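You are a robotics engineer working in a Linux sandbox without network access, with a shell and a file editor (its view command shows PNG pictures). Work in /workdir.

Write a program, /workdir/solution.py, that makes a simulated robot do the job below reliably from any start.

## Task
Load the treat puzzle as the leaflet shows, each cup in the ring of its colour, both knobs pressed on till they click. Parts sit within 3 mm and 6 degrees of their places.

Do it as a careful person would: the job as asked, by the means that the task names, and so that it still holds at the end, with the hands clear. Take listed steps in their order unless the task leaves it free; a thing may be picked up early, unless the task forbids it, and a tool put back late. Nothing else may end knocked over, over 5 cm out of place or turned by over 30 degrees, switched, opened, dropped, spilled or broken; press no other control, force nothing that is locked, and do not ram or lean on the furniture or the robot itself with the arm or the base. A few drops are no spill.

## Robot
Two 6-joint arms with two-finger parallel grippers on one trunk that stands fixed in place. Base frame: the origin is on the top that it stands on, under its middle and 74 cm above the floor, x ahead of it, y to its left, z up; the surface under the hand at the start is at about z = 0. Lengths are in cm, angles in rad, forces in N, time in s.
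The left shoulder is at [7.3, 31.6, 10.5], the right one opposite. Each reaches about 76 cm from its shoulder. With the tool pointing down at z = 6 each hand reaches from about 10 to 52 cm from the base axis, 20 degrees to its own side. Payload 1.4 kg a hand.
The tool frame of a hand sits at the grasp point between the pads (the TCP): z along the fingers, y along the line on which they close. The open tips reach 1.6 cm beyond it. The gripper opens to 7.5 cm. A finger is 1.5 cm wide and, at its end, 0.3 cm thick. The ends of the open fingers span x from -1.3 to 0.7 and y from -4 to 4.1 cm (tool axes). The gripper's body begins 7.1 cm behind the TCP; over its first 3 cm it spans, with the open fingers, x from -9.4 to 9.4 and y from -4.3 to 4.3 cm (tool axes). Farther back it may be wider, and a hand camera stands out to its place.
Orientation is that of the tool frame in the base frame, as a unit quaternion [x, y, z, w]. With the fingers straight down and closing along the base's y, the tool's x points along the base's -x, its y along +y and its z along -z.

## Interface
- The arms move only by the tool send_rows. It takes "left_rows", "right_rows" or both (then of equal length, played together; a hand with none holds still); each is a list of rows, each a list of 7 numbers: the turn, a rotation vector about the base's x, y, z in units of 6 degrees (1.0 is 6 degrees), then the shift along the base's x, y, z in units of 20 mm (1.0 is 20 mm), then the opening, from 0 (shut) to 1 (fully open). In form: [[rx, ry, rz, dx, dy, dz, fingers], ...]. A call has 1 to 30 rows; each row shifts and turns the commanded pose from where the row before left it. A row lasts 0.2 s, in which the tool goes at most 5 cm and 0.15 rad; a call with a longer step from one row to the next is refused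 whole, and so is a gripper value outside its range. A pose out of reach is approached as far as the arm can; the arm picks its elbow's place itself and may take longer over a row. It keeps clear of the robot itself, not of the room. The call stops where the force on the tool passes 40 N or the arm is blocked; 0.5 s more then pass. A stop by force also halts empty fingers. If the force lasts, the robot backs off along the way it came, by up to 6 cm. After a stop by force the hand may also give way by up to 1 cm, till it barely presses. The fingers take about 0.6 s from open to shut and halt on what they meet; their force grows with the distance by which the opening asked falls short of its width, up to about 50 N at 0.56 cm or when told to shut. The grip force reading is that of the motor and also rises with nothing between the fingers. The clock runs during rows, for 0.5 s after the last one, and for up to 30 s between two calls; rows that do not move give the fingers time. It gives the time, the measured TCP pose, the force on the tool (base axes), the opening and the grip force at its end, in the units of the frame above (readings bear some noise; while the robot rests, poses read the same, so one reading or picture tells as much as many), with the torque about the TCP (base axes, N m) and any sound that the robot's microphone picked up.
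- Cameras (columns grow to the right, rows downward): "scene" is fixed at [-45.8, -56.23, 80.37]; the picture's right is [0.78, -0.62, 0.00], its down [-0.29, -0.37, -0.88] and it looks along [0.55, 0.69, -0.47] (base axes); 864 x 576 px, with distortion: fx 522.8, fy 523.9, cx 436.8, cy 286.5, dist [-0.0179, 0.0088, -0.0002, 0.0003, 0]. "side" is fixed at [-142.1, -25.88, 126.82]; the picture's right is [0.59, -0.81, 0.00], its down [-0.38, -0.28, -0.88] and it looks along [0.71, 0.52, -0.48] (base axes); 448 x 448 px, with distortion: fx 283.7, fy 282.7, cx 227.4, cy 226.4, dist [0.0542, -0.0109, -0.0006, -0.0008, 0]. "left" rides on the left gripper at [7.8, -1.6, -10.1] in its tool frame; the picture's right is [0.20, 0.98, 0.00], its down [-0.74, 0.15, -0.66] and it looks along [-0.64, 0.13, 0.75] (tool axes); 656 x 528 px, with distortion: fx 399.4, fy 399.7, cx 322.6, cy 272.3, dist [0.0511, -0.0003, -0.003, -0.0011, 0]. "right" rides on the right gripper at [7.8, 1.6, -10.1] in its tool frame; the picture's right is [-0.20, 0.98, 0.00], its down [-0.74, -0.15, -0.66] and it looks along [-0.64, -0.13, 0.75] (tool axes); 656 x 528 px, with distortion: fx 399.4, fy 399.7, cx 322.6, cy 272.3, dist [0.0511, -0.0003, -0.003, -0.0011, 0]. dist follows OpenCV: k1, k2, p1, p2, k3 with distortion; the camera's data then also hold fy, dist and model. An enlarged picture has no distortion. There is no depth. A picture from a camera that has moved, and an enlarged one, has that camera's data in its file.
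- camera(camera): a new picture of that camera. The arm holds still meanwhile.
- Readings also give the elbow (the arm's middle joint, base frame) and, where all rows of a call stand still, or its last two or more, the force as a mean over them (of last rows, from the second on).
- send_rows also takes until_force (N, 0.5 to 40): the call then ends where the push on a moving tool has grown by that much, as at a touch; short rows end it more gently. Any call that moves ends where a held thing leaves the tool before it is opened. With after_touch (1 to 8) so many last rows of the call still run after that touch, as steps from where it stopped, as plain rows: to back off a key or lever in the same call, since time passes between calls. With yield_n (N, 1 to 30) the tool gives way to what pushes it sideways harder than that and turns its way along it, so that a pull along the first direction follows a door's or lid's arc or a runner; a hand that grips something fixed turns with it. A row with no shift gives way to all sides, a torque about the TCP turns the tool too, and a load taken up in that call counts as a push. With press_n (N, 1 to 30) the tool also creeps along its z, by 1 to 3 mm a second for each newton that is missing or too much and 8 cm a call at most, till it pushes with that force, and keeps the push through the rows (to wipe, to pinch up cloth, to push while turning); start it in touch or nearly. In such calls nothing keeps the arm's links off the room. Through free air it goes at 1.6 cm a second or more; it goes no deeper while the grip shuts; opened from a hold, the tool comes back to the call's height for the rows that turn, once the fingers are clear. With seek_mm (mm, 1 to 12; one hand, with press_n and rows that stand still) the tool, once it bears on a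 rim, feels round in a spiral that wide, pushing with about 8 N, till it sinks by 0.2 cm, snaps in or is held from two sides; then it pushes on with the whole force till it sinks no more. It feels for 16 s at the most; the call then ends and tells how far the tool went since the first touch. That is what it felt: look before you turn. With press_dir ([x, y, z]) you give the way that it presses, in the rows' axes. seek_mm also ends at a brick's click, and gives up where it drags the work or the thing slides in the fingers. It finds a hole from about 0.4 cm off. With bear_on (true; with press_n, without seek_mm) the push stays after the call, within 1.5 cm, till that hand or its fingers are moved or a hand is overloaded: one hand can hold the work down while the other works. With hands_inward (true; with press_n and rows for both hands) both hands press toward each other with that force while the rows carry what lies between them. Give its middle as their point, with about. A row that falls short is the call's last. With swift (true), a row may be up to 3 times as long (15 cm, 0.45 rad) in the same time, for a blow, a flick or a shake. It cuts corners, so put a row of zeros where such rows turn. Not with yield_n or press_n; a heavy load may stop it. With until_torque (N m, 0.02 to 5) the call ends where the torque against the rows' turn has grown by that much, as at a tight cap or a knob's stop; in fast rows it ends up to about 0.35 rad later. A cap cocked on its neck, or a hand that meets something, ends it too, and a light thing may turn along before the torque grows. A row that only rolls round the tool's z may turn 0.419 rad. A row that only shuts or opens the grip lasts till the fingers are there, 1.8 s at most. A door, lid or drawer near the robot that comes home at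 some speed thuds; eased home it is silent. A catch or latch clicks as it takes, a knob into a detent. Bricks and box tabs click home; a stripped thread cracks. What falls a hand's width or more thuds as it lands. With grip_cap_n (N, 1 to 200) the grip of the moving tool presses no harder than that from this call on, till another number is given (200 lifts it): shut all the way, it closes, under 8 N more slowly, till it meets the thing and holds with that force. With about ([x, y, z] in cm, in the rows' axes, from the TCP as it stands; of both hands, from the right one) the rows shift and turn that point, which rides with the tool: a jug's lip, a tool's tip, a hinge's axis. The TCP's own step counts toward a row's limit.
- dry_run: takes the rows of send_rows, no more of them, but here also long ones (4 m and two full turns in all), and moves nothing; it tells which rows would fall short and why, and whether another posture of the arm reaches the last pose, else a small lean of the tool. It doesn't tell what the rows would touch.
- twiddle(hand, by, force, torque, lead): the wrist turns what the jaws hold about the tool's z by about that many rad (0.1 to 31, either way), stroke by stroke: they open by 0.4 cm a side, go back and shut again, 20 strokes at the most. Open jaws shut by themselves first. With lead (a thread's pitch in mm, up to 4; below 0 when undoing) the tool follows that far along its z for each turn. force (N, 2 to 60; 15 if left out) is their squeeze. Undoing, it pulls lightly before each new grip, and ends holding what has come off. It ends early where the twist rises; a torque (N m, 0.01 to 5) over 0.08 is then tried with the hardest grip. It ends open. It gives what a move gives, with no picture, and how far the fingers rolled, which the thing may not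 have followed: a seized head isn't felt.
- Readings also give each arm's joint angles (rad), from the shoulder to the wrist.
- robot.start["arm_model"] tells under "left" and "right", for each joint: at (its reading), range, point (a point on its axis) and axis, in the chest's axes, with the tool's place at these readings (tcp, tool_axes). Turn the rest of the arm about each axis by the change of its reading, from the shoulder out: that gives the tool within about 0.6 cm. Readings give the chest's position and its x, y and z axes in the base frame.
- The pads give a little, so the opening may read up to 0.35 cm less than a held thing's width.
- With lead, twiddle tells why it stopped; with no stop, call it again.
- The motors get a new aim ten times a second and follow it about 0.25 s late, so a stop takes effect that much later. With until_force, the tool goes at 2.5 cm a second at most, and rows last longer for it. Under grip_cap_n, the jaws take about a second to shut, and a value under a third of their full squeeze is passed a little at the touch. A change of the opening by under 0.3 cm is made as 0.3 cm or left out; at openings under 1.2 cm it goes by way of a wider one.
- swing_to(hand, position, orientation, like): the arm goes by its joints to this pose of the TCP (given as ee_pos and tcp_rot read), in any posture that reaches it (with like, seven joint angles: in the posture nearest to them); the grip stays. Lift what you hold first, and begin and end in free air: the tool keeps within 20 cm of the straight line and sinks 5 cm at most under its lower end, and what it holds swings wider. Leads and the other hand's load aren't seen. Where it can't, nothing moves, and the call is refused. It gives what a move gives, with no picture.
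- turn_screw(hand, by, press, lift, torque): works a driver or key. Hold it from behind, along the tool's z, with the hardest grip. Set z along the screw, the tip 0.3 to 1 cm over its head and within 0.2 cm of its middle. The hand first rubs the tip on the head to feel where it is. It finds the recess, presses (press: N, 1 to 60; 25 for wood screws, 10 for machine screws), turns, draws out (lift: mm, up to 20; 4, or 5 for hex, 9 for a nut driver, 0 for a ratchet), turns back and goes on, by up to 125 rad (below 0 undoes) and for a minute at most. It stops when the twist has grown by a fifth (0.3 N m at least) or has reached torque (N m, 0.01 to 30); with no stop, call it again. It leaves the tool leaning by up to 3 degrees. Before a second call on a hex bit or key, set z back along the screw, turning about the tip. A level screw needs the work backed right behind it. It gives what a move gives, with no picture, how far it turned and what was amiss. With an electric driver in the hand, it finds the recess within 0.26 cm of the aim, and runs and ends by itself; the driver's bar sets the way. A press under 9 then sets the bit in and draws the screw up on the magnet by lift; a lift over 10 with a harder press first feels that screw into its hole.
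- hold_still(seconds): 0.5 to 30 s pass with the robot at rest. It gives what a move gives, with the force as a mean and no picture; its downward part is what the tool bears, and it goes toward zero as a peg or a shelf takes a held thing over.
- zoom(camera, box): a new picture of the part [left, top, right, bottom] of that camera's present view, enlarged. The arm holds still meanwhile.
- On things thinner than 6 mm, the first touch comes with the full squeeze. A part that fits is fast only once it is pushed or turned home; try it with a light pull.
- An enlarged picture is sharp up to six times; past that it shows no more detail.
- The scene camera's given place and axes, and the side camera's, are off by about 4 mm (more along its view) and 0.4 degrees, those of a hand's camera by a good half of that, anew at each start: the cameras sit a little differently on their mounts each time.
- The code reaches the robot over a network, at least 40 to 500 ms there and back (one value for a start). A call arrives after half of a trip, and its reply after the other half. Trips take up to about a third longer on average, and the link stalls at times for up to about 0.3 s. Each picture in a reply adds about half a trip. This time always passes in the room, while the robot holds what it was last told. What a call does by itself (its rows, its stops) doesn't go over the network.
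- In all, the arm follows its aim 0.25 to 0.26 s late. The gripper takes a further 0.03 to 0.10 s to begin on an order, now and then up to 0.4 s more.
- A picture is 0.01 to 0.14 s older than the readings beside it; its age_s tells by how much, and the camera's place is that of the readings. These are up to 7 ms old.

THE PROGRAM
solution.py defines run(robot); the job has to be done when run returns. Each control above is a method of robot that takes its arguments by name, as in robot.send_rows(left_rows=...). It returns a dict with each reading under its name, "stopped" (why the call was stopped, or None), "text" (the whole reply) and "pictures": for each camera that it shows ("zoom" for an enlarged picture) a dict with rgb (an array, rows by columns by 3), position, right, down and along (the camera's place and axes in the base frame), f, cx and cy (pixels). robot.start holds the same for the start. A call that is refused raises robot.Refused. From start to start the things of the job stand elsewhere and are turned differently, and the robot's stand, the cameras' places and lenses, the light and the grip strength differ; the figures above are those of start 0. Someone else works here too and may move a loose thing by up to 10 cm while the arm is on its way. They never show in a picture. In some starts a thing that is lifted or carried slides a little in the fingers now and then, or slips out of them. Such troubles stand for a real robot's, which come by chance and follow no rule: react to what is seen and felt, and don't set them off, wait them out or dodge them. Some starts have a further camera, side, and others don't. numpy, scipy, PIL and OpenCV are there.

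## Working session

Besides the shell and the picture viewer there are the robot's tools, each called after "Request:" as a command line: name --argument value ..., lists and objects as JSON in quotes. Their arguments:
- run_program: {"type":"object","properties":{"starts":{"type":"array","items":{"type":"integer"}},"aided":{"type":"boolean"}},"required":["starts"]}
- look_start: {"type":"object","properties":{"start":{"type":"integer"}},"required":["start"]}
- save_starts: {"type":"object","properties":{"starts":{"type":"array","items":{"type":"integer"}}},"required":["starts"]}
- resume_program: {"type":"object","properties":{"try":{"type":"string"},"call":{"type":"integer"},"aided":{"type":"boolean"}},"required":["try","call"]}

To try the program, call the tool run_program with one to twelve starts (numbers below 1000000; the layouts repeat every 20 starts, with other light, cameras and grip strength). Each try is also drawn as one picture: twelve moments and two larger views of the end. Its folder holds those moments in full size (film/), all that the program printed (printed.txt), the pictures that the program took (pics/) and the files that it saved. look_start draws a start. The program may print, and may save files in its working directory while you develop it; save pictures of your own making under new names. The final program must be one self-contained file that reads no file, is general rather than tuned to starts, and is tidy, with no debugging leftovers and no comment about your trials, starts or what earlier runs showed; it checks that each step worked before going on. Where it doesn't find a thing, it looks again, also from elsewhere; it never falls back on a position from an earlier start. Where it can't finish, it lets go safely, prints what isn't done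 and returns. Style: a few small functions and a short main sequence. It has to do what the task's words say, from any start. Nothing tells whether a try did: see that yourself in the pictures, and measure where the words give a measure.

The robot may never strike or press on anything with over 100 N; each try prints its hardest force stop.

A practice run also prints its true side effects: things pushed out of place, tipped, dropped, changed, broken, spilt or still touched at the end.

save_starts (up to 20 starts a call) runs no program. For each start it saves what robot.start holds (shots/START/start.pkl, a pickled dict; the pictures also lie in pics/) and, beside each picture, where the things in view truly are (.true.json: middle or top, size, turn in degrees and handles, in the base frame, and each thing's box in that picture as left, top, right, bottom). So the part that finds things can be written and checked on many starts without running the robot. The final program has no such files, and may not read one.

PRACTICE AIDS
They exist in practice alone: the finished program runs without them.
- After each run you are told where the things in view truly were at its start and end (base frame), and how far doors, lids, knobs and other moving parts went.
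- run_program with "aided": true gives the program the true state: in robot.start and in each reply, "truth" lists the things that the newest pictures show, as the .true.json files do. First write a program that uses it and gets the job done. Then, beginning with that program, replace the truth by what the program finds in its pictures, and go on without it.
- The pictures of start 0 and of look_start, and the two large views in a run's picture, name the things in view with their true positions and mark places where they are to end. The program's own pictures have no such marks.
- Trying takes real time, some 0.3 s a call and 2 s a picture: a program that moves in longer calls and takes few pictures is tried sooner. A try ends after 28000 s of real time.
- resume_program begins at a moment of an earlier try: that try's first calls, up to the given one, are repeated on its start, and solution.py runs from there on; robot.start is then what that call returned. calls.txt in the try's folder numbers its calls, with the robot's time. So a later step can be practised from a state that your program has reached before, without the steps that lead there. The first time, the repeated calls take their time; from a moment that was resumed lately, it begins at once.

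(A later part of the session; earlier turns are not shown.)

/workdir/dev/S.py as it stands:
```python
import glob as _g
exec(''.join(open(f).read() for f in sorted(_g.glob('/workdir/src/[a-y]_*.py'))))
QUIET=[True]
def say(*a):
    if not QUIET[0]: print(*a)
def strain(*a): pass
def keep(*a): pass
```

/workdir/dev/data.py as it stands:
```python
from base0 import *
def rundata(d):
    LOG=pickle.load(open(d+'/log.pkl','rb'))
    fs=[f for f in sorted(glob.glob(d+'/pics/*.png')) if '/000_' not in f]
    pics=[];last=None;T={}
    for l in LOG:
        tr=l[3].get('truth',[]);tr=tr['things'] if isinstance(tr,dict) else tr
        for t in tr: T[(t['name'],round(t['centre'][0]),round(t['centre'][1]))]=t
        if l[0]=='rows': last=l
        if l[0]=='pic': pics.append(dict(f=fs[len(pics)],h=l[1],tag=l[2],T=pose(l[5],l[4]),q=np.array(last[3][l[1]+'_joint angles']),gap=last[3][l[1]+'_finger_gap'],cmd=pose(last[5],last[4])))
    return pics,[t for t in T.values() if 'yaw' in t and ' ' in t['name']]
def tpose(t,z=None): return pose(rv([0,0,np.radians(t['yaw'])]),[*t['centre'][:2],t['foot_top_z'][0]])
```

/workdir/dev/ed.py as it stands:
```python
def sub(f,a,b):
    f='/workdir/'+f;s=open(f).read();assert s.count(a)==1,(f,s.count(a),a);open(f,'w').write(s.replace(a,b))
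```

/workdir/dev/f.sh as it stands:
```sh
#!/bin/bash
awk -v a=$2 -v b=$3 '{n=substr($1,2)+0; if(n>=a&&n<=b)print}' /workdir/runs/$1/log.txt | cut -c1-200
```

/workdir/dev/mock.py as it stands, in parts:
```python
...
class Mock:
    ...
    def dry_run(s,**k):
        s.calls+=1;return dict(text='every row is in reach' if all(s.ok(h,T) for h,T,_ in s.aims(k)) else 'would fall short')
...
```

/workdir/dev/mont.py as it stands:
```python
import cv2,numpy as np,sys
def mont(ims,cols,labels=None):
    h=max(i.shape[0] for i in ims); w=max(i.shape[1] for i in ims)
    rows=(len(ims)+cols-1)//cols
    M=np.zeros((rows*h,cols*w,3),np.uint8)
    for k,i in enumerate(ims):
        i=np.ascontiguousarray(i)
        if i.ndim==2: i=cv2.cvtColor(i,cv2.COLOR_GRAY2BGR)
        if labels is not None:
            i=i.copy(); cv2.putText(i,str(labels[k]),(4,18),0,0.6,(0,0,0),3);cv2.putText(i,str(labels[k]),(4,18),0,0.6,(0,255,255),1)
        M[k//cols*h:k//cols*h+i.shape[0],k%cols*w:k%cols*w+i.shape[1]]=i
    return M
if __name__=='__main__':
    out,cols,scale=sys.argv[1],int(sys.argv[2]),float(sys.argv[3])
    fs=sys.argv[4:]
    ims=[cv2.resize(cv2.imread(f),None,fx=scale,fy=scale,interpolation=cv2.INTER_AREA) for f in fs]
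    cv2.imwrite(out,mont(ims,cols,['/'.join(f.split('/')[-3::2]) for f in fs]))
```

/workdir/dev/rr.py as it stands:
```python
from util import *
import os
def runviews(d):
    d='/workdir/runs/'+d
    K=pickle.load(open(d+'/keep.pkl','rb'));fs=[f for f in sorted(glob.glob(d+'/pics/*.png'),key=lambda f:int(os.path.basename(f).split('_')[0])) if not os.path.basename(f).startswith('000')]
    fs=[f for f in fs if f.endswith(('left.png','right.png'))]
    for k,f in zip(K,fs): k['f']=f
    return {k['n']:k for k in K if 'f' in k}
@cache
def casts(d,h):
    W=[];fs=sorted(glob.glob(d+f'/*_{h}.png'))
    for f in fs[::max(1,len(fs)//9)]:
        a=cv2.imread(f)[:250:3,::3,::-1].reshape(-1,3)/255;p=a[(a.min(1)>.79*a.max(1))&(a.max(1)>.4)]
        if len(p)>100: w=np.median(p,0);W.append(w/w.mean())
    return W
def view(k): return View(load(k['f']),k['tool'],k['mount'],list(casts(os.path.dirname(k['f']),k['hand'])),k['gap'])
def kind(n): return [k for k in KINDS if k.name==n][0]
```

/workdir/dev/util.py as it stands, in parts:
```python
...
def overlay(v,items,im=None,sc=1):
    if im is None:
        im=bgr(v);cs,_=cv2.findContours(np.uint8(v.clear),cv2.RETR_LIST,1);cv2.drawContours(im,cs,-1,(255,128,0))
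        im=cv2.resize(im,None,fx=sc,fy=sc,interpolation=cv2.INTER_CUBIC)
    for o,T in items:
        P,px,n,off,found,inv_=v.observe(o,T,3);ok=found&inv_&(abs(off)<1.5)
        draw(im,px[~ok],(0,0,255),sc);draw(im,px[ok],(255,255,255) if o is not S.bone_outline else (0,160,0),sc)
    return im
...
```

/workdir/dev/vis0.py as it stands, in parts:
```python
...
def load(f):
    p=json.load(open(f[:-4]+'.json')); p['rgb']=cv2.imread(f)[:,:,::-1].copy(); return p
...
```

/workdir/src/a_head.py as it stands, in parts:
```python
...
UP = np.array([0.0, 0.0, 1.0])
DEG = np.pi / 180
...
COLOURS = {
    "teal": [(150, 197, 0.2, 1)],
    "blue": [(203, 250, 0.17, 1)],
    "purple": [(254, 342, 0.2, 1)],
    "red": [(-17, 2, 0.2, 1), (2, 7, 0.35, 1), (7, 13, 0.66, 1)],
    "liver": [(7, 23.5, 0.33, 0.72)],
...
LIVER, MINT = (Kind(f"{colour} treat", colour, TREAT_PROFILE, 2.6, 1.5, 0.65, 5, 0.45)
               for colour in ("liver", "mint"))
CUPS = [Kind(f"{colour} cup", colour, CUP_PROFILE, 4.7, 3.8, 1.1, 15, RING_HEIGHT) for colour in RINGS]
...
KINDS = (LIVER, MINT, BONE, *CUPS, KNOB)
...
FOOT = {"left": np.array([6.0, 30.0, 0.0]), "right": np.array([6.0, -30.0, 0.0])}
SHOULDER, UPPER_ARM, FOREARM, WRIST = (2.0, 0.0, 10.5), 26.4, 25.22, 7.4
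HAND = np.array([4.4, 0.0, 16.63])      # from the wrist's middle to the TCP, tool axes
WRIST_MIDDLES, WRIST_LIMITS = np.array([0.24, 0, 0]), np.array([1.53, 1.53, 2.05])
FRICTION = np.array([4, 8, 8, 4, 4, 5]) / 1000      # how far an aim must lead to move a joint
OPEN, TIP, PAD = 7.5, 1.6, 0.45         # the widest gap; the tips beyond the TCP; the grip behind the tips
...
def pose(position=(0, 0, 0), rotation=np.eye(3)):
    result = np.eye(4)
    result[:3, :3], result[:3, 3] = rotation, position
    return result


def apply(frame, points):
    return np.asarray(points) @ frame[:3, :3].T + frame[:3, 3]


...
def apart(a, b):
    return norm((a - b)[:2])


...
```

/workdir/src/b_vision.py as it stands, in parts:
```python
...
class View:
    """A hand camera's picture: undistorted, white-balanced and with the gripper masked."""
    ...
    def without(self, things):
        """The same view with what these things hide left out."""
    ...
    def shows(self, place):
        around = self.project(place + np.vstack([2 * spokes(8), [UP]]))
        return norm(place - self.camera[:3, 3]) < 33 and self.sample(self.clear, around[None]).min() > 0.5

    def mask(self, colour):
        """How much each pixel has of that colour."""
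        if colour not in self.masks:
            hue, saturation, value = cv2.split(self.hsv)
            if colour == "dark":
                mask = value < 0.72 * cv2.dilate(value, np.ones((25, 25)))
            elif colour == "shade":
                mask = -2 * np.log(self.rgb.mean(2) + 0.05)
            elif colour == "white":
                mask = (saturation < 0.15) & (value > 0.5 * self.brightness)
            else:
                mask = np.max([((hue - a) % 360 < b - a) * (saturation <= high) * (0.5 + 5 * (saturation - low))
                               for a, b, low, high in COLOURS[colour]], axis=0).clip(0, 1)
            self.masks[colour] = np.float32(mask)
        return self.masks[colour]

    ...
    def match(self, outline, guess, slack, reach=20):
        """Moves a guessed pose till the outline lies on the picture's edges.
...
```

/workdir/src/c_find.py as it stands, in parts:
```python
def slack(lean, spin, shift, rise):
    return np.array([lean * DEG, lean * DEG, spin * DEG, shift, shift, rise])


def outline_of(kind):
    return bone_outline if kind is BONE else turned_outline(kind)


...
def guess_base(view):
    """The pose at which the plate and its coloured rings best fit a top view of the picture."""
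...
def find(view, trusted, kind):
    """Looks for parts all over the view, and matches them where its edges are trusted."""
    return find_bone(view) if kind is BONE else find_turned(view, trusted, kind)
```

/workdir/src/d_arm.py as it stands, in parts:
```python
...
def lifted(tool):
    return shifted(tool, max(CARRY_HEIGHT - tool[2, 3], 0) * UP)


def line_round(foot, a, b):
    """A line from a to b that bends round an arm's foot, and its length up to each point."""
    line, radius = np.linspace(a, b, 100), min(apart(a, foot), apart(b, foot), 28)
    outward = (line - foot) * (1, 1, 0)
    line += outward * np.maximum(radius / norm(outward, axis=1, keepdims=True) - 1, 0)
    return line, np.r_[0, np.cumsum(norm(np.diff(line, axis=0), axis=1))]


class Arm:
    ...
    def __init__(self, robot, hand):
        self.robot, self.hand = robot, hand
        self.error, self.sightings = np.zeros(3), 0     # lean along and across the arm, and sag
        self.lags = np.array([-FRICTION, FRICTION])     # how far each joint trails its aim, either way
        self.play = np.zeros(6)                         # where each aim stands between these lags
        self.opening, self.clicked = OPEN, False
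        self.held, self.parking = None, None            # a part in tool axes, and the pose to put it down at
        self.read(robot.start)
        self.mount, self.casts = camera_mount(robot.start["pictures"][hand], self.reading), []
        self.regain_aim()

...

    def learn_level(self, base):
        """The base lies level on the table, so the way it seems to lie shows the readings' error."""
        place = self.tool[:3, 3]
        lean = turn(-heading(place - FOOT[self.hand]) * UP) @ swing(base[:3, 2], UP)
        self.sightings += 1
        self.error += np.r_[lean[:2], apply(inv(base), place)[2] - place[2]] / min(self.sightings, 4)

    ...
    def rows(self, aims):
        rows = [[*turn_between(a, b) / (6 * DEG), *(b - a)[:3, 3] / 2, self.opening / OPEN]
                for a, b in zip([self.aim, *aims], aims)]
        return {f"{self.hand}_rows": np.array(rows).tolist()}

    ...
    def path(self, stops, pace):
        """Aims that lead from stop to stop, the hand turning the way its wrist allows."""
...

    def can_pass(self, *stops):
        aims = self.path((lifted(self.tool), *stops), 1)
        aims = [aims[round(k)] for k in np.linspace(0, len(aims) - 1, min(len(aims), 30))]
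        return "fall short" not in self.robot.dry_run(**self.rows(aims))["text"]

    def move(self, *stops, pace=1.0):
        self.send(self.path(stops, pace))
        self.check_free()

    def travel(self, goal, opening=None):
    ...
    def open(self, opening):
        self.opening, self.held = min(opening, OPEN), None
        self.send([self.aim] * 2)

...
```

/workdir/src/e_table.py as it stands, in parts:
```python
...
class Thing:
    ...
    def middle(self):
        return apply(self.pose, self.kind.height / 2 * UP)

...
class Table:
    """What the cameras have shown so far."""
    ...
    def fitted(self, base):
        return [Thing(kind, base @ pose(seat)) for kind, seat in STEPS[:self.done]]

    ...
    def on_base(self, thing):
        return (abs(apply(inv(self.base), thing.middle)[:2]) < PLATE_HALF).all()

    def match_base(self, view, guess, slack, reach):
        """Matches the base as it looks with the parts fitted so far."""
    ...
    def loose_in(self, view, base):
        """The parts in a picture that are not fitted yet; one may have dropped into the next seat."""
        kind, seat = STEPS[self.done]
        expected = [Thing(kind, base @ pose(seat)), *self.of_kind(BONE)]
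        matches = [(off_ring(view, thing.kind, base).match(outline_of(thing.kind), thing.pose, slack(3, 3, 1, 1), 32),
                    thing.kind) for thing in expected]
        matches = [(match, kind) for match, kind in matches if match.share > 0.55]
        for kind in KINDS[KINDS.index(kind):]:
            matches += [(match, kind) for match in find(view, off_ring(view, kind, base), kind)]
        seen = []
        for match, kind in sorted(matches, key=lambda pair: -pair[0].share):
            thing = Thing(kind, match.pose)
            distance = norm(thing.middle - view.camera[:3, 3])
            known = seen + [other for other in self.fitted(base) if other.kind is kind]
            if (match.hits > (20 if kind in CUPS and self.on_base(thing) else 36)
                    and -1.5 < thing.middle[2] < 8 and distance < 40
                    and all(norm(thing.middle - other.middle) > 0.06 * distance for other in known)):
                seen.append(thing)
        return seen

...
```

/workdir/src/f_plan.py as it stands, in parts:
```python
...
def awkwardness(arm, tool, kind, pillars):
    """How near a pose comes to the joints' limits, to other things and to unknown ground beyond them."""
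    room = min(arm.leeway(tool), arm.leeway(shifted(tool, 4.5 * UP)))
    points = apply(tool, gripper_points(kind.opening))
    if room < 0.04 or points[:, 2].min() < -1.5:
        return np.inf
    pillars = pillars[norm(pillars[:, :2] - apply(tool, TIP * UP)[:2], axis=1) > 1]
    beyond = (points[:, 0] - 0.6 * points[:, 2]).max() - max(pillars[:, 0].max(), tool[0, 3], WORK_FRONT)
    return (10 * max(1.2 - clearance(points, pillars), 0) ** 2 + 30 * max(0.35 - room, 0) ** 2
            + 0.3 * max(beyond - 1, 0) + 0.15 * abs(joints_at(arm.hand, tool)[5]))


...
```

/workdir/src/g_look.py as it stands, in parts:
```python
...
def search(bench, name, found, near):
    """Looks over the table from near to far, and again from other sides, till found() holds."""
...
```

```bash
cd /workdir; for r in 108 101 114; do echo == $r; grep -E "PLAN|SETBACK|seen |DRY" runs/018_start$r/log.txt | grep -B3 -A3 -E "SETBACK.*(not where|another)" | cut -c1-210 | sed 's/hand would fall short//; s/the arm would meet the robot.s//' ; done
```

```text
== 108
#65 99s    seen left live[26.6  6.5  0.6]L0.83
#83 122s PLAN liver treat True left 8.3 tilt -15 [25.9  7.6  2.6] 40 [34.1  8.3  4.2] -25
#85 127s    seen left knob[29.1 26.1  0.2] live[27.9  7.7 -0.6]L0.89
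#85 127s SETBACK the liver treat needs another grip
#89 132s    seen left live[27.9  7.8 -0.6]L0.90 live[31.8  7.9  0.4]
#91 132s PLAN liver treat True left 1.1 tilt -4 [31.8  7.8  2.7] 19 [34.9  7.9  4.1] -11
#93 138s    seen left live[31.4  8.7  0.6]L0.79 mint[33.2 25.7  1.5] knob[28.6 26.3  1.3]
#93 138s SETBACK the liver treat needs another grip
#97 142s    seen left mint[33.2 25.6  1.4] knob[28.6 26.2  1.2] live[31.4  8.6  0.5]L0.79
#99 142s PLAN liver treat False left 9.9 tilt -30 [31.4  8.7  2.2] -100 [34.5 32.7  2.9] -90
#101 150s    seen left 
#101 150s SETBACK the liver treat is not where it was seen
#105 157s    seen left yell[ 21.9 -15.    1. ]
#108 164s    seen left 
#112 173s    seen right 
--
#124 197s    seen left mint[33.4 25.7  1.2] knob[28.8 26.1  1.1] live[26.6  5.5 -0.4]L0.89
#127 202s PLAN liver treat True right 5.5 tilt -11 [26.7  4.7  1.8] 105 [34.6  7.8  4.2] 170
#129 208s    seen right knob[28.8 26.2  1.5]
#129 208s SETBACK the liver treat is not where it was seen
#133 213s    seen right knob[28.8 26.2  1.4]
#136 218s    seen right blue[ 28.6 -17.9   0.6]
#139 221s    seen right 
--
#339 539s    seen left 
#356 566s PLAN bone True right 1.5 tilt -16 [ 40.  -21.1   3.6] 101 [30.   7.4  4.4] 4
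#358 571s    seen right blue[ 29.2 -17.9   0.7]
#358 571s SETBACK the bone is not where it was seen
#362 576s    seen right bone[ 38.2 -22.    0.7] blue[ 29.3 -18.    0.7]
#364 576s PLAN bone True right 4.2 tilt -16 [ 37.9 -19.3   3.3] 97 [33.   7.   4.4] 1
#366 580s    seen right blue[ 29.2 -17.9   0.7] bone[ 38.1 -21.9   0.7]
#378 601s    seen right 
#411 638s PLAN red cup True right -0.1 tilt -8 [ 32.8 -25.8   4. ] 15 [24.8  1.1  4.6] 60
#413 643s    seen right blue[ 29.6 -18.2   0.6] red [ 31.1 -28.2   0.6]
#413 643s SETBACK the red cup is not where it was seen
#417 647s    seen right blue[ 29.6 -18.2   0.5] red [ 31.1 -28.1   0.5]
#419 647s PLAN red cup True right -0.1 tilt -8 [ 30.9 -28.1   3.3] 0 [24.8  1.1  4.6] 60
#421 650s    seen right blue[ 29.7 -18.4   0.5] red [ 31.2 -28.3   0.6]
== 101
#422 708s    seen left 
#438 733s PLAN blue cup True right 0.0 tilt -8 [ 29.7 -10.6   4. ] 45 [28.4  5.6  4.6] 88
#440 738s    seen right blue[29.8 -8.   0.5]
#440 738s SETBACK the blue cup is not where it was seen
#444 743s    seen right blue[29.9 -7.9  0.5]
#446 743s PLAN blue cup True right 0.2 tilt -8 [29.7 -7.9  3.3] 15 [27.8  7.2  4.6] 104
#448 748s    seen right blue[29.9 -8.   0.5]
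--
#541 899s PLAN knob True left 0.1 tilt 0 [21.6 32.4  3.5] 15 [31.7 14.7  6.7] -136
#543 902s    seen left knob[20.9 34.2  0.6] knob[20.7 48.6  0.9]
#544 902s DRY left : row 5 (row 5:  body; short by 1.7 cm and 0.0 rad; no clear posture reach
#544 902s SETBACK the knob needs another grip
#548 907s    seen left knob[20.9 34.2  0.6] knob[20.7 48.5  0.8]
#550 907s PLAN knob True left 0.1 tilt 0 [20.8 48.5  3.1] 45 [32.  13.   6.6] -138
#552 912s    seen left knob[19.7 49.   0.6]
== 114
#345 515s PLAN yellow cup True left -0.1 tilt 0 [ 8.5 -0.2  3.5] -30 [22.  32.8  4.5] -58
#347 524s    seen left purp[  5.8 -11.9   0.3] blue[18.9  9.2 -0.1] yell[ 7.8 -0.5  0.2]
#348 524s DRY left : row 5 (row 5:  body; short by 2.0 cm and 0.0 rad; no clear posture reach
#348 524s SETBACK the yellow cup needs another grip
#352 529s    seen left blue[18.9  9.1 -0. ] purp[  5.8 -11.9   0.4] yell[ 7.8 -0.6  0.2]
#353 529s DRY left : row 10, 11, 12, 13, 14, 15 (row 10:  body; short by 0.0 cm and 0.052 rad
#354 529s DRY left : row 10, 11, 12, 13 (row 10:  body; short by 0.8 cm and 0.0 rad; no clear
--
#402 529s DRY left : row 4, 5, 6, 7, 8, 9, 10, 11 (row 4:  body; short by 0.1 cm and 0.087 ra
#404 529s PLAN yellow cup True left 1.6 tilt 16 [ 8.1 -0.7  3. ] -15 [21.2 32.7  4.6] 92
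#406 545s    seen left yell[ 8.6  0.1 -0.2]L0.97 purp[  6.1 -11.6   0.1]
#406 545s SETBACK the yellow cup needs another grip
#410 550s    seen left yell[ 8.4  0.  -0.2]L0.97 purp[  5.9 -11.6   0.1]
#411 550s DRY left : row 16, 17, 18, 19, 20 (row 16:  body; short by 1.4 cm and 0.0 rad; no c
#412 550s DRY left : row 18, 19, 20, 21, 22 (row 18:  body; short by 1.3 cm and 0.0 rad; no c
```

```bash
cd /workdir; dev/f.sh 018_start108 0 200 | grep -vE "lower|truth|miss|DRY" | cut -c1-170 | awk '!/ base /||!(p~/ base /){print} {p=$0}' | head -130
```

```text
#5 8s LOOK left [24.  0.] [21.9  3.4]
#6 8s    base 231 0.89
#6 8s    seen left blue[ 31.4 -16.6   0.8]
#9 18s LOOK right [30.3  8.7] [23.9 -1.5]
#10 18s    base 311 0.91
#10 18s    seen right 
#13 27s LOOK left [24.  21.7] [21.1 18.9]
#14 27s    base 211 0.93
#14 27s    seen left live[33.7 34.4  0.8] mint[33.5 25.9  0.9] mint[27.  36.9  1. ] knob[29.1 26.5  0.7] live[38.6 30.1  1. ]
#16 27s PLAN liver treat True left 0.1 tilt -8 [38.4 30.1  3.3] 0 [26.4  7.4  4.1] -40
#18 31s    base 28 0.11
#18 31s    seen left live[34.3 33.2  0.6] mint[37.9 40.6  0.7] live[39.4 29.1  0.6]
#22 39s    pick [-0.3 -2.2 -0.4] 66 0.92
#24 41s    pick [ 0.2  0.1 -0.8] 68 0.94
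#25 43s    open [ 0.6 -0.   0.8] 3.99
#26 45s    shut [-0.2 -0.6 -0.7] 2.46
#30 51s    held [ 0.3  0.1 -0.1] [-0.  0. -0.] 35 36 0.9 
#30 51s    base 302 0.88
#30 51s    seen left blue[ 31.3 -17.2   0.8]
#32 57s    sight 310 0.86 [-0.9 -1.1 -0.5]
#38 63s    sight 301 0.86 [1.3 0.8 0.4]
#41 66s    sight 297 0.84 [0.  0.4 0.2]
#45 70s    sight 283 0.84 [ 0.3 -0.2 -0.6]
#45 70s    seated? [-0.   0.3  0.7]
#49 75s    sight 367 0.9 [-0.3 -0.3 -0.5]
#49 75s RESULT liver treat [ 0.9 -0.   0. ] 46 0.64
#51 75s PLAN liver treat True left 0.2 tilt -8 [34.1 33.2  2.9] 0 [30.2  8.1  4.1] -25
#53 80s    seen left mint[34.3 24.9  0.6] mint[37.9 40.6  0.7] live[34.4 33.2  0.5]
#57 86s    pick [ 0.3 -0.2 -0.6] 72 1.0
#59 89s    pick [ 0.3 -1.4 -0.4] 72 1.0
#60 91s    open [0.1 0.5 0.1] 3.87
#61 93s    shut [-1.1  0.  -1.6] 2.46
#65 99s    held [ 0.5 -0.1 -0.3] [-0.   0.1  0. ] 36 37 1.0 
#65 99s    base 298 0.87
#65 99s    seen left live[26.6  6.5  0.6]L0.83
#68 106s    sight 259 0.8 [ 0.1 -0.4  0.1]
#77 116s    sight 250 0.83 [-0.8 -1.2 -0. ]
#77 116s    seated? [-0.3  0.6  0.9]
#81 122s    sight 301 0.86 [-0.3 -1.  -0.2]
#81 122s RESULT liver treat [0.4 0.5 0.1] 51 0.71
#83 122s PLAN liver treat True left 8.3 tilt -15 [25.9  7.6  2.6] 40 [34.1  8.3  4.2] -25
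#85 127s    base 287 0.88
#85 127s    seen left knob[29.1 26.1  0.2] live[27.9  7.7 -0.6]L0.89
#85 127s SETBACK the liver treat needs another grip
#89 132s    base 332 0.91
#89 132s    seen left live[27.9  7.8 -0.6]L0.90 live[31.8  7.9  0.4]
#91 132s PLAN liver treat True left 1.1 tilt -4 [31.8  7.8  2.7] 19 [34.9  7.9  4.1] -11
#93 138s    base 300 0.91
#93 138s    seen left live[31.4  8.7  0.6]L0.79 mint[33.2 25.7  1.5] knob[28.6 26.3  1.3]
#93 138s SETBACK the liver treat needs another grip
#97 142s    base 295 0.9
#97 142s    seen left mint[33.2 25.6  1.4] knob[28.6 26.2  1.2] live[31.4  8.6  0.5]L0.79
#99 142s PLAN liver treat False left 9.9 tilt -30 [31.4  8.7  2.2] -100 [34.5 32.7  2.9] -90
#101 150s    base 220 0.87
#101 150s    seen left 
#101 150s SETBACK the liver treat is not where it was seen
#105 157s    base 222 0.88
#105 157s    seen left yell[ 21.9 -15.    1. ]
#107 164s LOOK left [24.   8.7] [21.4 11.7]
#108 164s    base 398 0.92
#108 164s    seen left 
#111 173s LOOK right [37.  -4.3] [33.9 -6.9]
#112 173s    base 228 0.93
#112 173s    seen right 
#115 181s LOOK left [24.  21.7] [21.1 18.9]
#116 181s    base 208 0.92
#116 181s    seen left mint[33.6 25.9  1.3] mint[27.1 36.9  1.3] knob[29.2 26.5  1. ]
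#119 189s LOOK right [24.  -4.3] [21.7 -7.6]
#120 189s    base 356 0.95
#120 189s    seen right blue[ 28.5 -17.8   0.7]
#123 197s LOOK left [50.   8.7] [32.  17.4]
#124 197s    base 242 0.79
#124 197s    seen left mint[33.4 25.7  1.2] knob[28.8 26.1  1.1] live[26.6  5.5 -0.4]L0.89
#127 202s PLAN liver treat True right 5.5 tilt -11 [26.7  4.7  1.8] 105 [34.6  7.8  4.2] 170
#129 208s    base 269 0.91
#129 208s    seen right knob[28.8 26.2  1.5]
#129 208s SETBACK the liver treat is not where it was seen
#133 213s    base 302 0.91
#133 213s    seen right knob[28.8 26.2  1.4]
#135 218s LOOK right [24.  -4.3] [21.7 -7.6]
#136 218s    base 354 0.94
#136 218s    seen right blue[ 28.6 -17.9   0.6]
#138 221s LOOK right [37.  -4.3] [33.9 -6.9]
#139 221s    base 231 0.95
#139 221s    seen right 
#142 233s LOOK left [11.   8.7] [14.3 10.9]
#143 233s    base 75 0.99
#143 233s    seen left 
#146 247s LOOK right [11.  -4.3] [14.4 -6.5]
#147 247s    base 125 0.97
#147 247s    seen right 
#150 257s LOOK left [37.  21.7] [33.1 22.7]
#151 257s    base 125 0.83
#151 257s    seen left mint[33.7 25.5  1.1] knob[29.1 25.9  0.9]
#154 264s LOOK right [ 24.  -17.3] [ 20.7 -19.6]
#155 264s    base 87 0.86
#155 264s    seen right bone[ 38.  -22.    0.6] yell[ 20.5 -15.4   0.6] blue[ 29.3 -18.    0.4] red [ 30.7 -27.9   0.5]
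#158 273s LOOK left [50.   8.7] [32.  17.4]
#159 273s    base 241 0.79
#159 273s    seen left mint[33.4 25.7  1.2] knob[28.8 26.1  1. ]
#162 284s LOOK right [11.  21.7] [16.8 11.2]
#163 284s    base 115 0.91
#163 284s    seen right mint[32.7 25.3  1.8] knob[28.2 26.3  1.7]
#165 288s LOOK right [50.  -4.3] [ 32.7 -14.4]
#166 288s    base 124 0.94
#166 288s    seen right blue[ 29.1 -17.9   0.4] bone[ 37.9 -21.9   0.5]
#169 299s LOOK left [ 11.  -17.3] [16.7 -6.8]
#170 299s    seen left red [ 33.  -25.8   1.2] blue[ 30.9 -16.1   1. ] yell[ 22.  -14.2   1.1]
#172 306s LOOK left [50.  21.7] [30.3 25.4]
#173 306s    base 129 0.83
#173 306s    seen left mint[27.2 36.6  1.2] knob[29.2 25.9  0.9] mint[37.3 41.3  1.3] mint[33.8 25.6  1.1]
#175 311s LOOK left [24.  34.7] [23.5 30.7]
#176 311s    seen left mint[38.2 41.   1. ] knob[21.7 40.9  0.3] live[20.3 35.3  1.2] mint[20.6 30.5  1. ] mint[28.1 36.3  0.9]
#179 311s PLAN liver treat True left 0.5 tilt -8 [20.2 35.2  3.6] 45 [35.4  7.5  4.1] -10
#181 315s    seen left live[20.4 35.5  0.8] mint[28.1 36.3  0.9] knob[22.  40.5  0.7] mint[20.8 30.5  0.7]
#185 322s    pick [-0.7 -0.7 -0.5] 68 0.94
#188 325s    pick [ 0.5 -0.4 -0.3] 70 0.97
#189 327s    open [-0.7 -0.5 -1. ] 3.9
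#190 329s    shut [-1.1 -1.4 -2.1] 2.43
#194 336s    held [ 0.2 -0.2 -0.7] [-0.   0.1  0. ] 35 36 1.0 
#194 336s    base 213 0.91
#194 336s    seen left 
#197 343s    sight 208 0.84 [ 0.2  1.1 -0.4]
```

```bash
cd /workdir/dev; cat > c4.py <<'E'
from rr import *
import sys
run=sys.argv[1];kd=[k for k in KINDS if k.name.startswith(sys.argv[2])][0];ns=[int(x) for x in sys.argv[3:]]
K=runviews(run);o=outline_of(kd);ims=[];ms=[]
for n in ns:
    v=view(K[n]);F=find(v,v,kd);print(n,[(m.hits,round(float(m.share),2),m.pose[:3,3].round(1).tolist(),round(float(m.pose[2,2]),2)) for m in F])
    im=overlay(v,[(o,m.pose) for m in F],sc=1);ims.append(im[:440]);ms.append(np.uint8(np.dstack([v.mask(kd.colour)*255]*3))[:440])
cv2.imwrite('/tmp/a.png',mont(ims+ms,len(ns),ns+ns))
E
python3 c4.py 018_start108 liver 85 93 124
```

```text
85 [(62, 0.86, [27.9, 7.7, -0.8], 0.89)]
93 [(41, 0.93, [26.1, 7.3, 2.0], 1.0), (71, 0.99, [31.4, 8.7, 0.7], 0.79)]
124 [(59, 0.82, [26.6, 5.5, -0.4], 0.89), (51, 0.71, [30.6, 7.4, 1.8], 1.0)]
```

View /tmp/a.png

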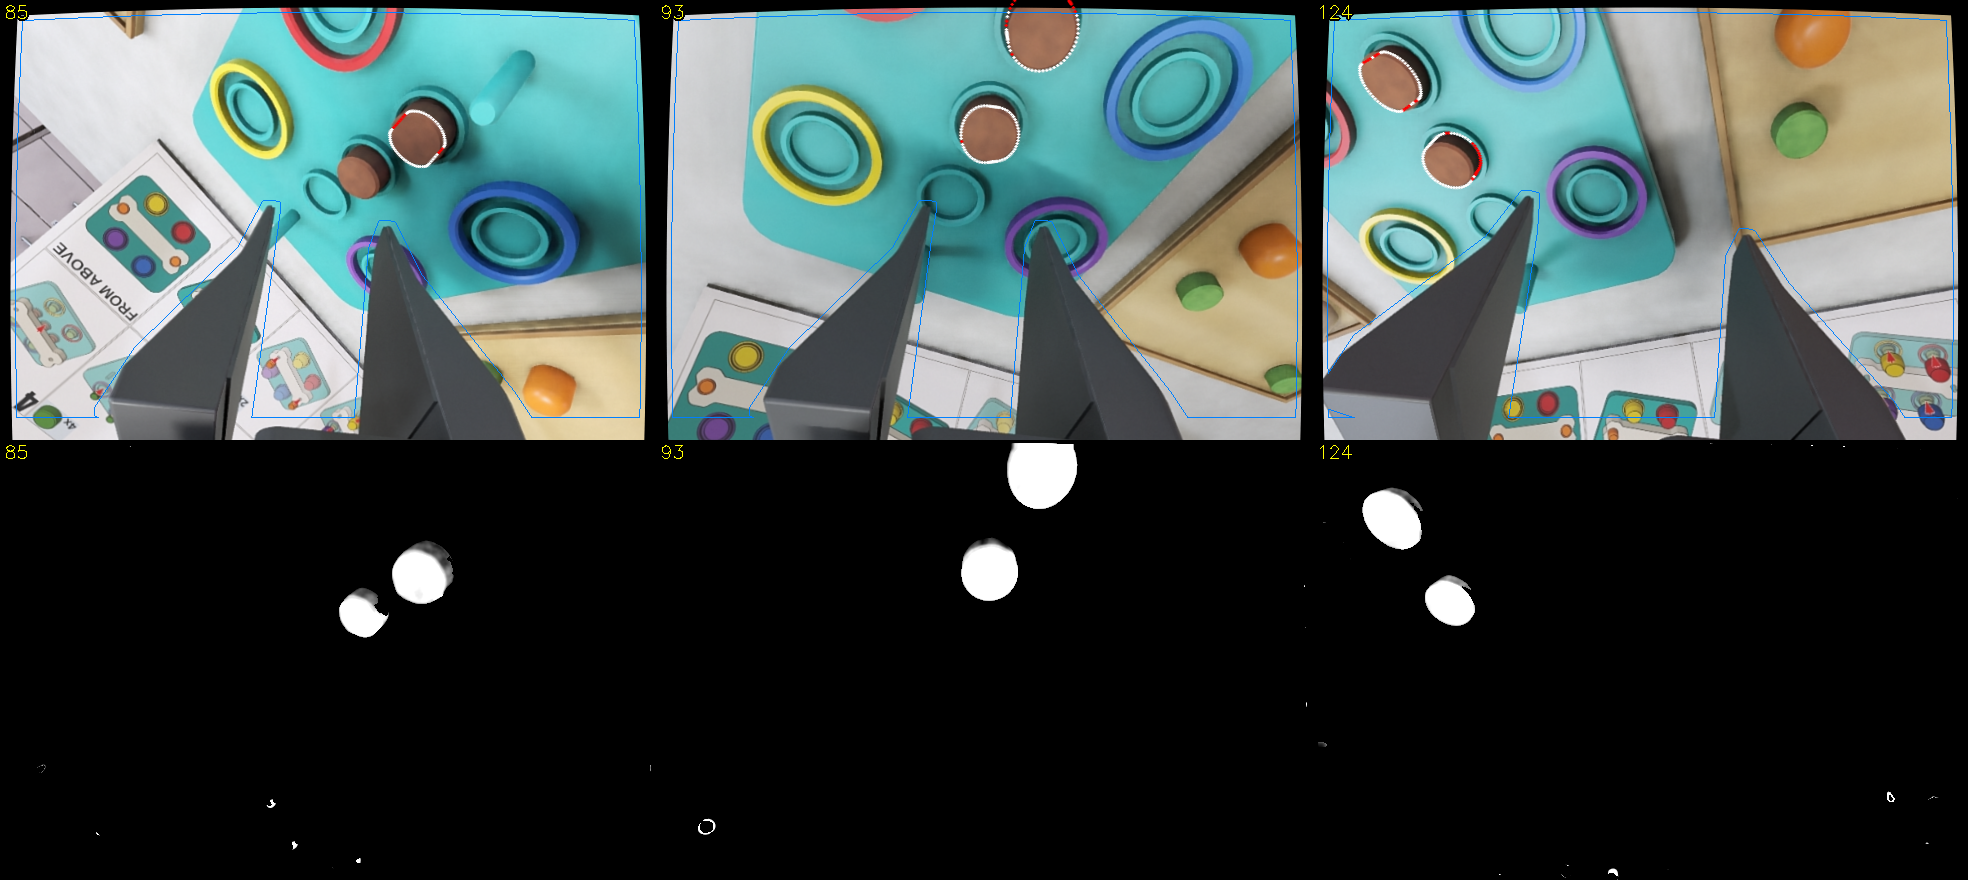

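```bash
cd /workdir/dev; cat > c5.py <<'E'
from rr import *
K=runviews('018_start108')
for n,pts in ((85,[(445,110),(450,120),(435,103),(383,160),(385,170)]),(124,[(100,55),(107,68),(85,47),(160,142),(165,152)]),(93,[(333,97),(345,100)])):
    v=view(K[n]);print(n,v.brightness,[v.hsv[y,x].round(2).tolist() for x,y in pts])
E
python3 c5.py | sed -E 's/([0-9]\.[0-9]{2})[0-9]+/\1/g'
cat > d2.py <<'E'
from util import *
from scipy.optimize import minimize
D=pickle.load(open('/workdir/runs/021_start34/dry.pkl','rb'));rs=np.arange(22,7,-.5);X=[];Y=[];I=[]
for (h,az,op),z,tilt,rel,tools,lee,tx in D:
    if h!='l' or not op: continue
    m=re.search(r'fall short: row (\d+)',tx);X.append(tools);Y.append(rs[int(m[1])-1]+.25 if m else 7.25);I.append((az,z,tilt,rel))
X=np.array(X);Y=np.array(Y);I=np.array(I);F=FOOT['left']
def room(p):
    cam=X[...,:3,:3]@p[:3]+X[...,:3,3]-F-(0,0,p[3]);body=(X[...,:3,:3]@(p[5],0,p[6])+X[...,:3,3]-F)[...,:2]
    return np.minimum(norm(cam,axis=2)-p[4],norm(body,axis=2)-p[7])
def lim(p):
    R=np.minimum.accumulate(room(p),1);return np.array([np.interp(0,r[::-1]+1e-6*np.arange(30),rs[::-1]) for r in R])
def loss(p):
    e=(lim(p)-Y)[I[:,0]==0];return np.sum(np.where(e<0,3*e*e,e*e))
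p=np.array([9,-2.5,-10,10.5,8,-4.4,-9,13.3]);print(loss(p));r=minimize(loss,p,method='Powell');print(r.x,r.fun)
for q in (r.x,):
  e=lim(q)-Y
  for k in range(0,len(e),15): print(I[k,:3],e[k:k+15].round(1))
E
python3 d2.py
```

```text
85 0.88 [[17.79, 0.28, 0.12], [5.90, 0.30, 0.17], [18.35, 0.25, 0.15], [42.47, 0.00, 0.12], [3.56, 0.37, 0.20]]
124 0.77 [[33.36, 0.14, 0.10], [22.60, 0.31, 0.15], [24.40, 0.11, 0.15], [178.89, 0.5, 0.64], [175.08, 0.5, 0.31]]
93 0.77 [[26.42, 0.23, 0.18], [9.98, 0.20, 0.18]]
394.8558414404869
[ 8.17 -2.01 -9.01 10.47  7.91 -3.41 -4.79 12.9 ] 208.10023636738453
[-60.    2.5 -16. ] [-2.  -2.5 -2.5 -3.4 -1.5 -0.3 -1.  -1.4 -0.6 -0.3 -0.3 -0.9 -2.  -2.5 -2. ]
[-60.    2.5   0. ] [-3.4 -3.3 -3.2 -3.9 -0.5  0.3  0.   0.   1.3  2.6  0.5 -0.9 -1.2 -1.8 -1.4]
[-60.    2.5  16. ] [-3.9 -3.7 -4.3 -4.  -1.6  0.2 -0.2 -0.3  1.   0.8  1.5  0.2 -0.8 -1.7 -1.4]
[-60.    6.5 -16. ] [ 0.5 -1.  -1.5 -1.9  0.2  0.9  0.2 -0.2  2.2  2.   0.2 -0.4 -0.5 -0.5 -0.5]
[-60.    6.5   0. ] [ 0.6 -1.3 -2.2 -2.9 -2.3  0.5  0.3  0.2  2.2  1.1  0.5 -0.4 -0.7 -0.8 -0.4]
[-60.    6.5  16. ] [ 0.1 -1.7 -2.8 -3.8 -4.5 -3.9 -2.8 -2.7 -1.8 -0.5  0.5 -0.8 -1.8 -1.7 -0.4]
[-60.   10.3 -16. ] [2.  1.5 1.  1.1 1.7 2.1 1.6 1.  3.7 2.9 1.7 1.1 1.  1.5 2. ]
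[-60.   10.3   0. ] [ 2.1  1.7  0.8  0.6  0.5  1.1 -0.2 -0.3  2.3  1.6  0.5  0.6  0.8  1.7  2.1]
[-60.   10.3  16. ] [ 2.1  1.3  0.7 -0.3 -0.5 -0.  -0.3  0.6  1.2 -0.  -0.5 -0.3  0.2  1.3  1.6]
[  0.    2.5 -16. ] [ 0.  -0.  -1.  -0.9  1.5 -0.3 -1.  -1.4 -0.6 -0.3 -0.3 -0.9 -1.  -0.5  0. ]
[0.  2.5 0. ] [ 0.1 -0.3 -0.7 -0.9  2.   0.3  0.5  0.   1.3  3.1  0.5 -0.9 -1.2 -0.3  0.1]
[ 0.   2.5 16. ] [ 0.6 -0.2 -0.3  1.   0.4 -0.3 -0.2 -0.3  1.   1.8  2.   0.2 -0.3 -0.2  0.1]
[  0.    6.5 -16. ] [ 1.   0.5 -1.  -0.9  2.2  0.9  0.2 -0.2  2.2  1.5  0.2 -0.9 -0.5  0.5  1. ]
[0.  6.5 0. ] [ 0.6  0.2 -0.7 -0.4  0.7  0.5  0.3  0.2  1.7  1.6  0.5 -0.4 -0.7  0.2  0.6]
[ 0.   6.5 16. ] [ 0.6 -0.2 -0.3 -0.3 -0.  -0.9 -1.3 -1.7  0.7  1.5  0.5 -0.3 -0.8 -0.2  0.1]
[  0.   10.3 -16. ] [2.  1.5 1.  1.1 1.7 2.1 1.1 1.  3.7 2.9 1.7 1.1 1.  1.5 2. ]
[ 0.  10.3  0. ] [ 2.1  1.7  0.8  0.6  0.5  1.1 -0.2 -0.3  2.3  1.6  0.5  0.1  0.3  1.7  1.6]
[ 0.  10.3 16. ] [ 1.6  1.3  0.7 -0.3 -0.5 -0.  -0.3  0.1  1.2 -0.  -0.5 -0.3  0.2  1.3  1.6]
```

```bash
cd /workdir/dev; cat S.py; cat > e10.py <<'E'
"""accuracy of find() on treats that sit on the base"""
from rr import *
import multiprocessing as mp,sys
RUNS=sorted(os.path.basename(d) for d in glob.glob('/workdir/runs/01[5-8]_*'))
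VAR={'old':[(7,23.5,.33,.72)],'b':[(7,23.5,.22,.72)],'c':[(4,25,.2,.72)],'dark':None}
om=View.mask
def ev(run):
    K=runviews(run);L=open(f'/workdir/runs/{run}/log.txt').readlines();marks=[int(l.split()[0][1:]) for l in L if 'RESULT' in l];out=[]
    for n in [int(l.split()[0][1:]) for l in L if ' seen ' in l or 'RESULT' in l]:
        done=sum(m<=n for m in marks)
        if not 1<=done<=7 or n not in K: continue
        k=K[n];v=view(k);tb=Table();tb.done=done
        if k['held']: v=v.without([Thing(kind(k['held'][0]),k['tool']@k['held'][1])])
        if np.sum(v.mask('teal')*v.clear)<15000: continue
        m=tb.match_base(v,guess_base(v),slack(2,3,1,1),45)
        if m.hits<150: continue
        for name,c in VAR.items():
            v.masks.pop('liver',None);COLOURS['liver']=c or VAR['old']
            if not c:
                h,s,val=cv2.split(v.hsv);v.masks['liver']=np.maximum(v.mask('liver'),np.float32(((h+10)%360<55)&(val<.3*v.brightness)))
            F=[Thing(LIVER,x.pose) for x in find(v,v,LIVER)]
            for t in tb.fitted(m.pose)[:3]:
                if v.shows(t.middle):
                    f=min(F,key=lambda f:norm(f.middle-t.middle),default=None);out.append((run,name,norm(f.middle-t.middle) if f else 9,f.lean/DEG if f else 0))
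    return out
if __name__=='__main__':
    with mp.Pool(2) as p: R=sum(p.map(ev,RUNS),[])
    for name in VAR:
        a=np.array([r[2:] for r in R if r[1]==name]);print(name,len(a),'missed',(a[:,0]>3.5).sum(),'>1cm',((a[:,0]>1)&(a[:,0]<3.5)).sum(),'>.5',((a[:,0]>.5)&(a[:,0]<3.5)).sum(),'lean>8',(a[:,1]>8).sum(),'median',np.median(a[:,0]).round(2))
E
time python3 e10.py
```

```text
import glob as _g
exec(''.join(open(f).read() for f in sorted(_g.glob('/workdir/src/[a-y]_*.py'))))
QUIET=[True]
def say(*a):
    if not QUIET[0]: print(*a)
def strain(*a): pass
def keep(*a): pass
old 334 missed 20 >1cm 30 >.5 66 lean>8 43 median 0.27
b 334 missed 16 >1cm 18 >.5 56 lean>8 38 median 0.25
c 334 missed 14 >1cm 13 >.5 57 lean>8 41 median 0.26
dark 334 missed 1 >1cm 3 >.5 67 lean>8 41 median 0.25
real	4m33.342s
user	8m7.992s
sys	0m1.855s
```

```bash
cd /workdir/dev; python3 - <<'E'
from ed import sub
sub('src/b_vision.py','''            self.masks[colour] = np.float32(mask)''','''            if colour == "liver":       # its shaded side is nearly black
                mask[((hue + 10) % 360 < 46) & (value < 0.3 * self.brightness)] = 1
            self.masks[colour] = np.float32(mask)''')
sub('src/e_table.py','''            thing = Thing(kind, match.pose)
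            distance = norm(thing.middle - view.camera[:3, 3])
            known = seen + [other for other in self.fitted(base) if other.kind is kind]
            if (match.hits > (20 if kind in CUPS and self.on_base(thing) else 36)
                    and -1.5 < thing.middle[2] < 8 and distance < 40
                    and all(norm(thing.middle - other.middle) > 0.06 * distance for other in known)):
''','''            thing = Thing(kind, match.pose)
            ray = thing.middle - view.camera[:3, 3]
            known = seen + [other for other in self.fitted(base) if other.kind is kind]
            if (match.hits > (20 if kind in CUPS and self.on_base(thing) else 36)
                    and -1.5 < thing.middle[2] < 8 and norm(ray) < 40
                    and all(norm(np.cross(ray, other.middle - thing.middle)) > 1.1 * norm(ray) for other in known)):
''')
sub('src/d_arm.py','''    line, radius = np.linspace(a, b, 100), min(apart(a, foot), apart(b, foot), 28)
    outward = (line - foot) * (1, 1, 0)
    line += outward * np.maximum(radius / norm(outward, axis=1, keepdims=True) - 1, 0)
''','''    line, radii = np.linspace(a, b, 100), np.linspace(apart(a, foot), apart(b, foot), 100).clip(0, 28)
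    outward = (line - foot) * (1, 1, 0)
    line += outward * np.maximum(radii / norm(outward, axis=1) - 1, 0)[:, None]
''')
sub('src/d_arm.py','''    def learn_level(self, base):''','''    def shoulder_room(self, tool):
        """About how far the hand's camera and body stay from the arm's own shoulder, in that pose."""
        camera, body = apply(tool, [self.mount[:3, 3], GRIPPER_BODY]) - FOOT[self.hand]
        return min(norm(camera - SHOULDER[2] * UP) - 8.5, norm(body[:2]) - 13)

    def learn_level(self, base):''')
sub('src/a_head.py','''WRIST_MIDDLES,''','''GRIPPER_BODY = (-3.5, 0.0, -5.0)
WRIST_MIDDLES,''')
sub('src/d_arm.py','''    def can_pass(self, *stops):
        aims = self.path((lifted(self.tool), *stops), 1)
        aims = [aims[round(k)] for k in np.linspace(0, len(aims) - 1, min(len(aims), 30))]
        return "fall short" not in self.robot.dry_run(**self.rows(aims))["text"]
''','''    def can_pass(self, *stops):
        """Asks the robot, unless it has found the last stop blocked before."""
        if (last := stops[-1].tobytes()) not in self.blocked:
            aims = self.path((lifted(self.tool), *stops), 1)
            aims = [aims[round(k)] for k in np.linspace(0, len(aims) - 1, min(len(aims), 30))]
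            if "fall short" in self.robot.dry_run(**self.rows(aims))["text"]:
                self.blocked.add(last)
        return last not in self.blocked
''')
sub('src/d_arm.py','''        self.opening, self.clicked = OPEN, False
''','''        self.opening, self.clicked, self.blocked = OPEN, False, set()
''')
sub('src/f_plan.py','''            + 0.3 * max(beyond - 1, 0) + 0.15''','''            + 0.2 * max(2.5 - arm.shoulder_room(tool), 0) ** 2
            + 0.3 * max(beyond - 1, 0) + 0.15''')
E
grep -n "def relays" -A9 ../src/f_plan.py; cat t3.py t4.py t5.py
```

```text
81:def relays(table, arms, thing, goal):
82-    """The ways to put a thing down where it can be taken on to its goal."""
83-    for spot in table.spots_for(thing):
84-        onward = [carry.cost for carry in carries(table, arms, Thing(thing.kind, spot), goal)]
85-        if onward and apart(spot[:3, 3], thing.middle) > 2:
86-            for carry in carries(table, arms, thing, spot):
87-                yield replace(carry, extra=carry.extra + min(onward) + 1, direct=False)
88-
89-
90-def tipped_puts(table, arm, thing, take, tilt):
from util import *
import time
def layout(s):
    T={}
    for c in ['scene','left','right','side']:
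        for t in json.load(open(f'../shots/{s}/pics/000_{c}.true.json'))['things']: T[(t['name'],tuple(t['centre']))]=t
    tb=Table();cups=list(CUPS);np.random.default_rng(s).shuffle(cups)
    for (n,_),t in T.items():
        if n=='puzzle base': tb.base=tpose(t)
        k={'liver treat':LIVER,'mint treat':MINT,'lock knob':KNOB,'bone cover':BONE}.get(n) or (cups.pop() if n=='hiding cup' else None)
        if k: tb.loose.append(Thing(k,tpose(t)))
    return tb

def arms(rng=None):
    o=[]
    for h in FOOT:
        a=Arm.__new__(Arm);a.hand=h;a.error=np.zeros(3) if rng is None else np.r_[rng.normal(size=2)*.04,-.5];o.append(a)
    return o
def best(tb,A,k,seat):
    goal=tb.base@pose(seat);c=[c for t in tb.of_kind(k) for c in carries(tb,A,t,goal)]
    if min([x.cost for x in c]+[9])>3: c+=[c for t in tb.of_kind(k) for c in relays(tb,A,t,goal)]
    return min(c,key=lambda c:c.cost,default=None)
def show(c): return 'NONE' if c is None else f"{c.arm.hand[0]}{c.cost:.1f}"+(f"t{np.degrees(np.arcsin(c.takes[0][1][2,0])):.0f}" if abs(c.takes[0][1][2,0])>.01 else '')+'R'*(not c.direct)
if __name__=='__main__':
  for s in range(20):
    tb=layout(s);o='';t0=time.time();A=arms(np.random.default_rng(s))
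    for k,seat in STEPS:
        if tb.of_kind(k):
            c=best(tb,A,k,seat);t=c.thing if c else tb.of_kind(k)[0];tb.loose.remove(t);tb.vacated.append(t)
            if not c or c.cost>1.5: o+=k.name[:2]+':'+show(c)+' '
        tb.done+=1
    print(s,o,f'{time.time()-t0:.0f}s')
from t3 import *
for yaw in(-23,0,20,70,110):
  print('yaw',yaw)
  for x in(26,30,34):
    o=''
    for y in(2,5,8,11,14,17,22):
        tb=layout(13);d=y-tb.base[1,3]
        for t in tb.loose: t.pose=shifted(t.pose,(0,d,0))
        tb.base=pose((x,y,0),turn(yaw*DEG*UP));tb.done=7;o+=f'{show(best(tb,arms(),*STEPS[7])):12}'
    print(' ',x,o)
from t3 import *
rng=np.random.default_rng(0)
for trial in range(40):
    s=trial%20;tb=layout(s);A=arms(rng);k=[LIVER,CUPS[0],CUPS[3],KNOB][trial%4 if trial<20 else (trial+1)%4];tb.done=[a for a,_ in STEPS].index(k)
    for kk,_ in STEPS[:tb.done+1]:
        if tb.of_kind(kk): t=tb.of_kind(kk)[0];tb.loose.remove(t);tb.vacated.append(t)
    seat=STEPS[tb.done][1];lean=rng.choice([90,107,180]) if k in CUPS else 90
    for _ in range(100):
        p=t.middle+rng.uniform(0,1)*(apply(tb.base,seat)-t.middle)+rng.normal(size=3)*3
        th=Thing(k,pose(p,turn(lean*DEG*spokes(100)[rng.integers(100)]))@pose(-k.height/2*UP));th.pose=shifted(th.pose,((1.8 if tb.on_base(th) else .4)-th.points()[:,2].min())*UP)
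        if clearance(th.points(),tb.pillars())>-.01: break
    o=f'{s} {k.name} {th.middle[:2].round()} {"base" if tb.on_base(th) else ""} {lean}: '
    for step in range(5):
        tb.loose.append(th);t0=time.time();c=min(rightings(tb,A,th),key=lambda c:c.cost,default=None);tb.loose.remove(th)
        if not c: o+='NONE';break
        th=Thing(k,c.puts[0][1]@inv(c.takes[0][1])@th.pose);o+=f'{show(c)}/{np.arcsin(c.puts[0][1][2,0])/DEG:.0f} ->{th.lean/DEG:.0f} ({time.time()-t0:.0f}s) '
        if not th.fallen: break
    print(o,flush=True)
```

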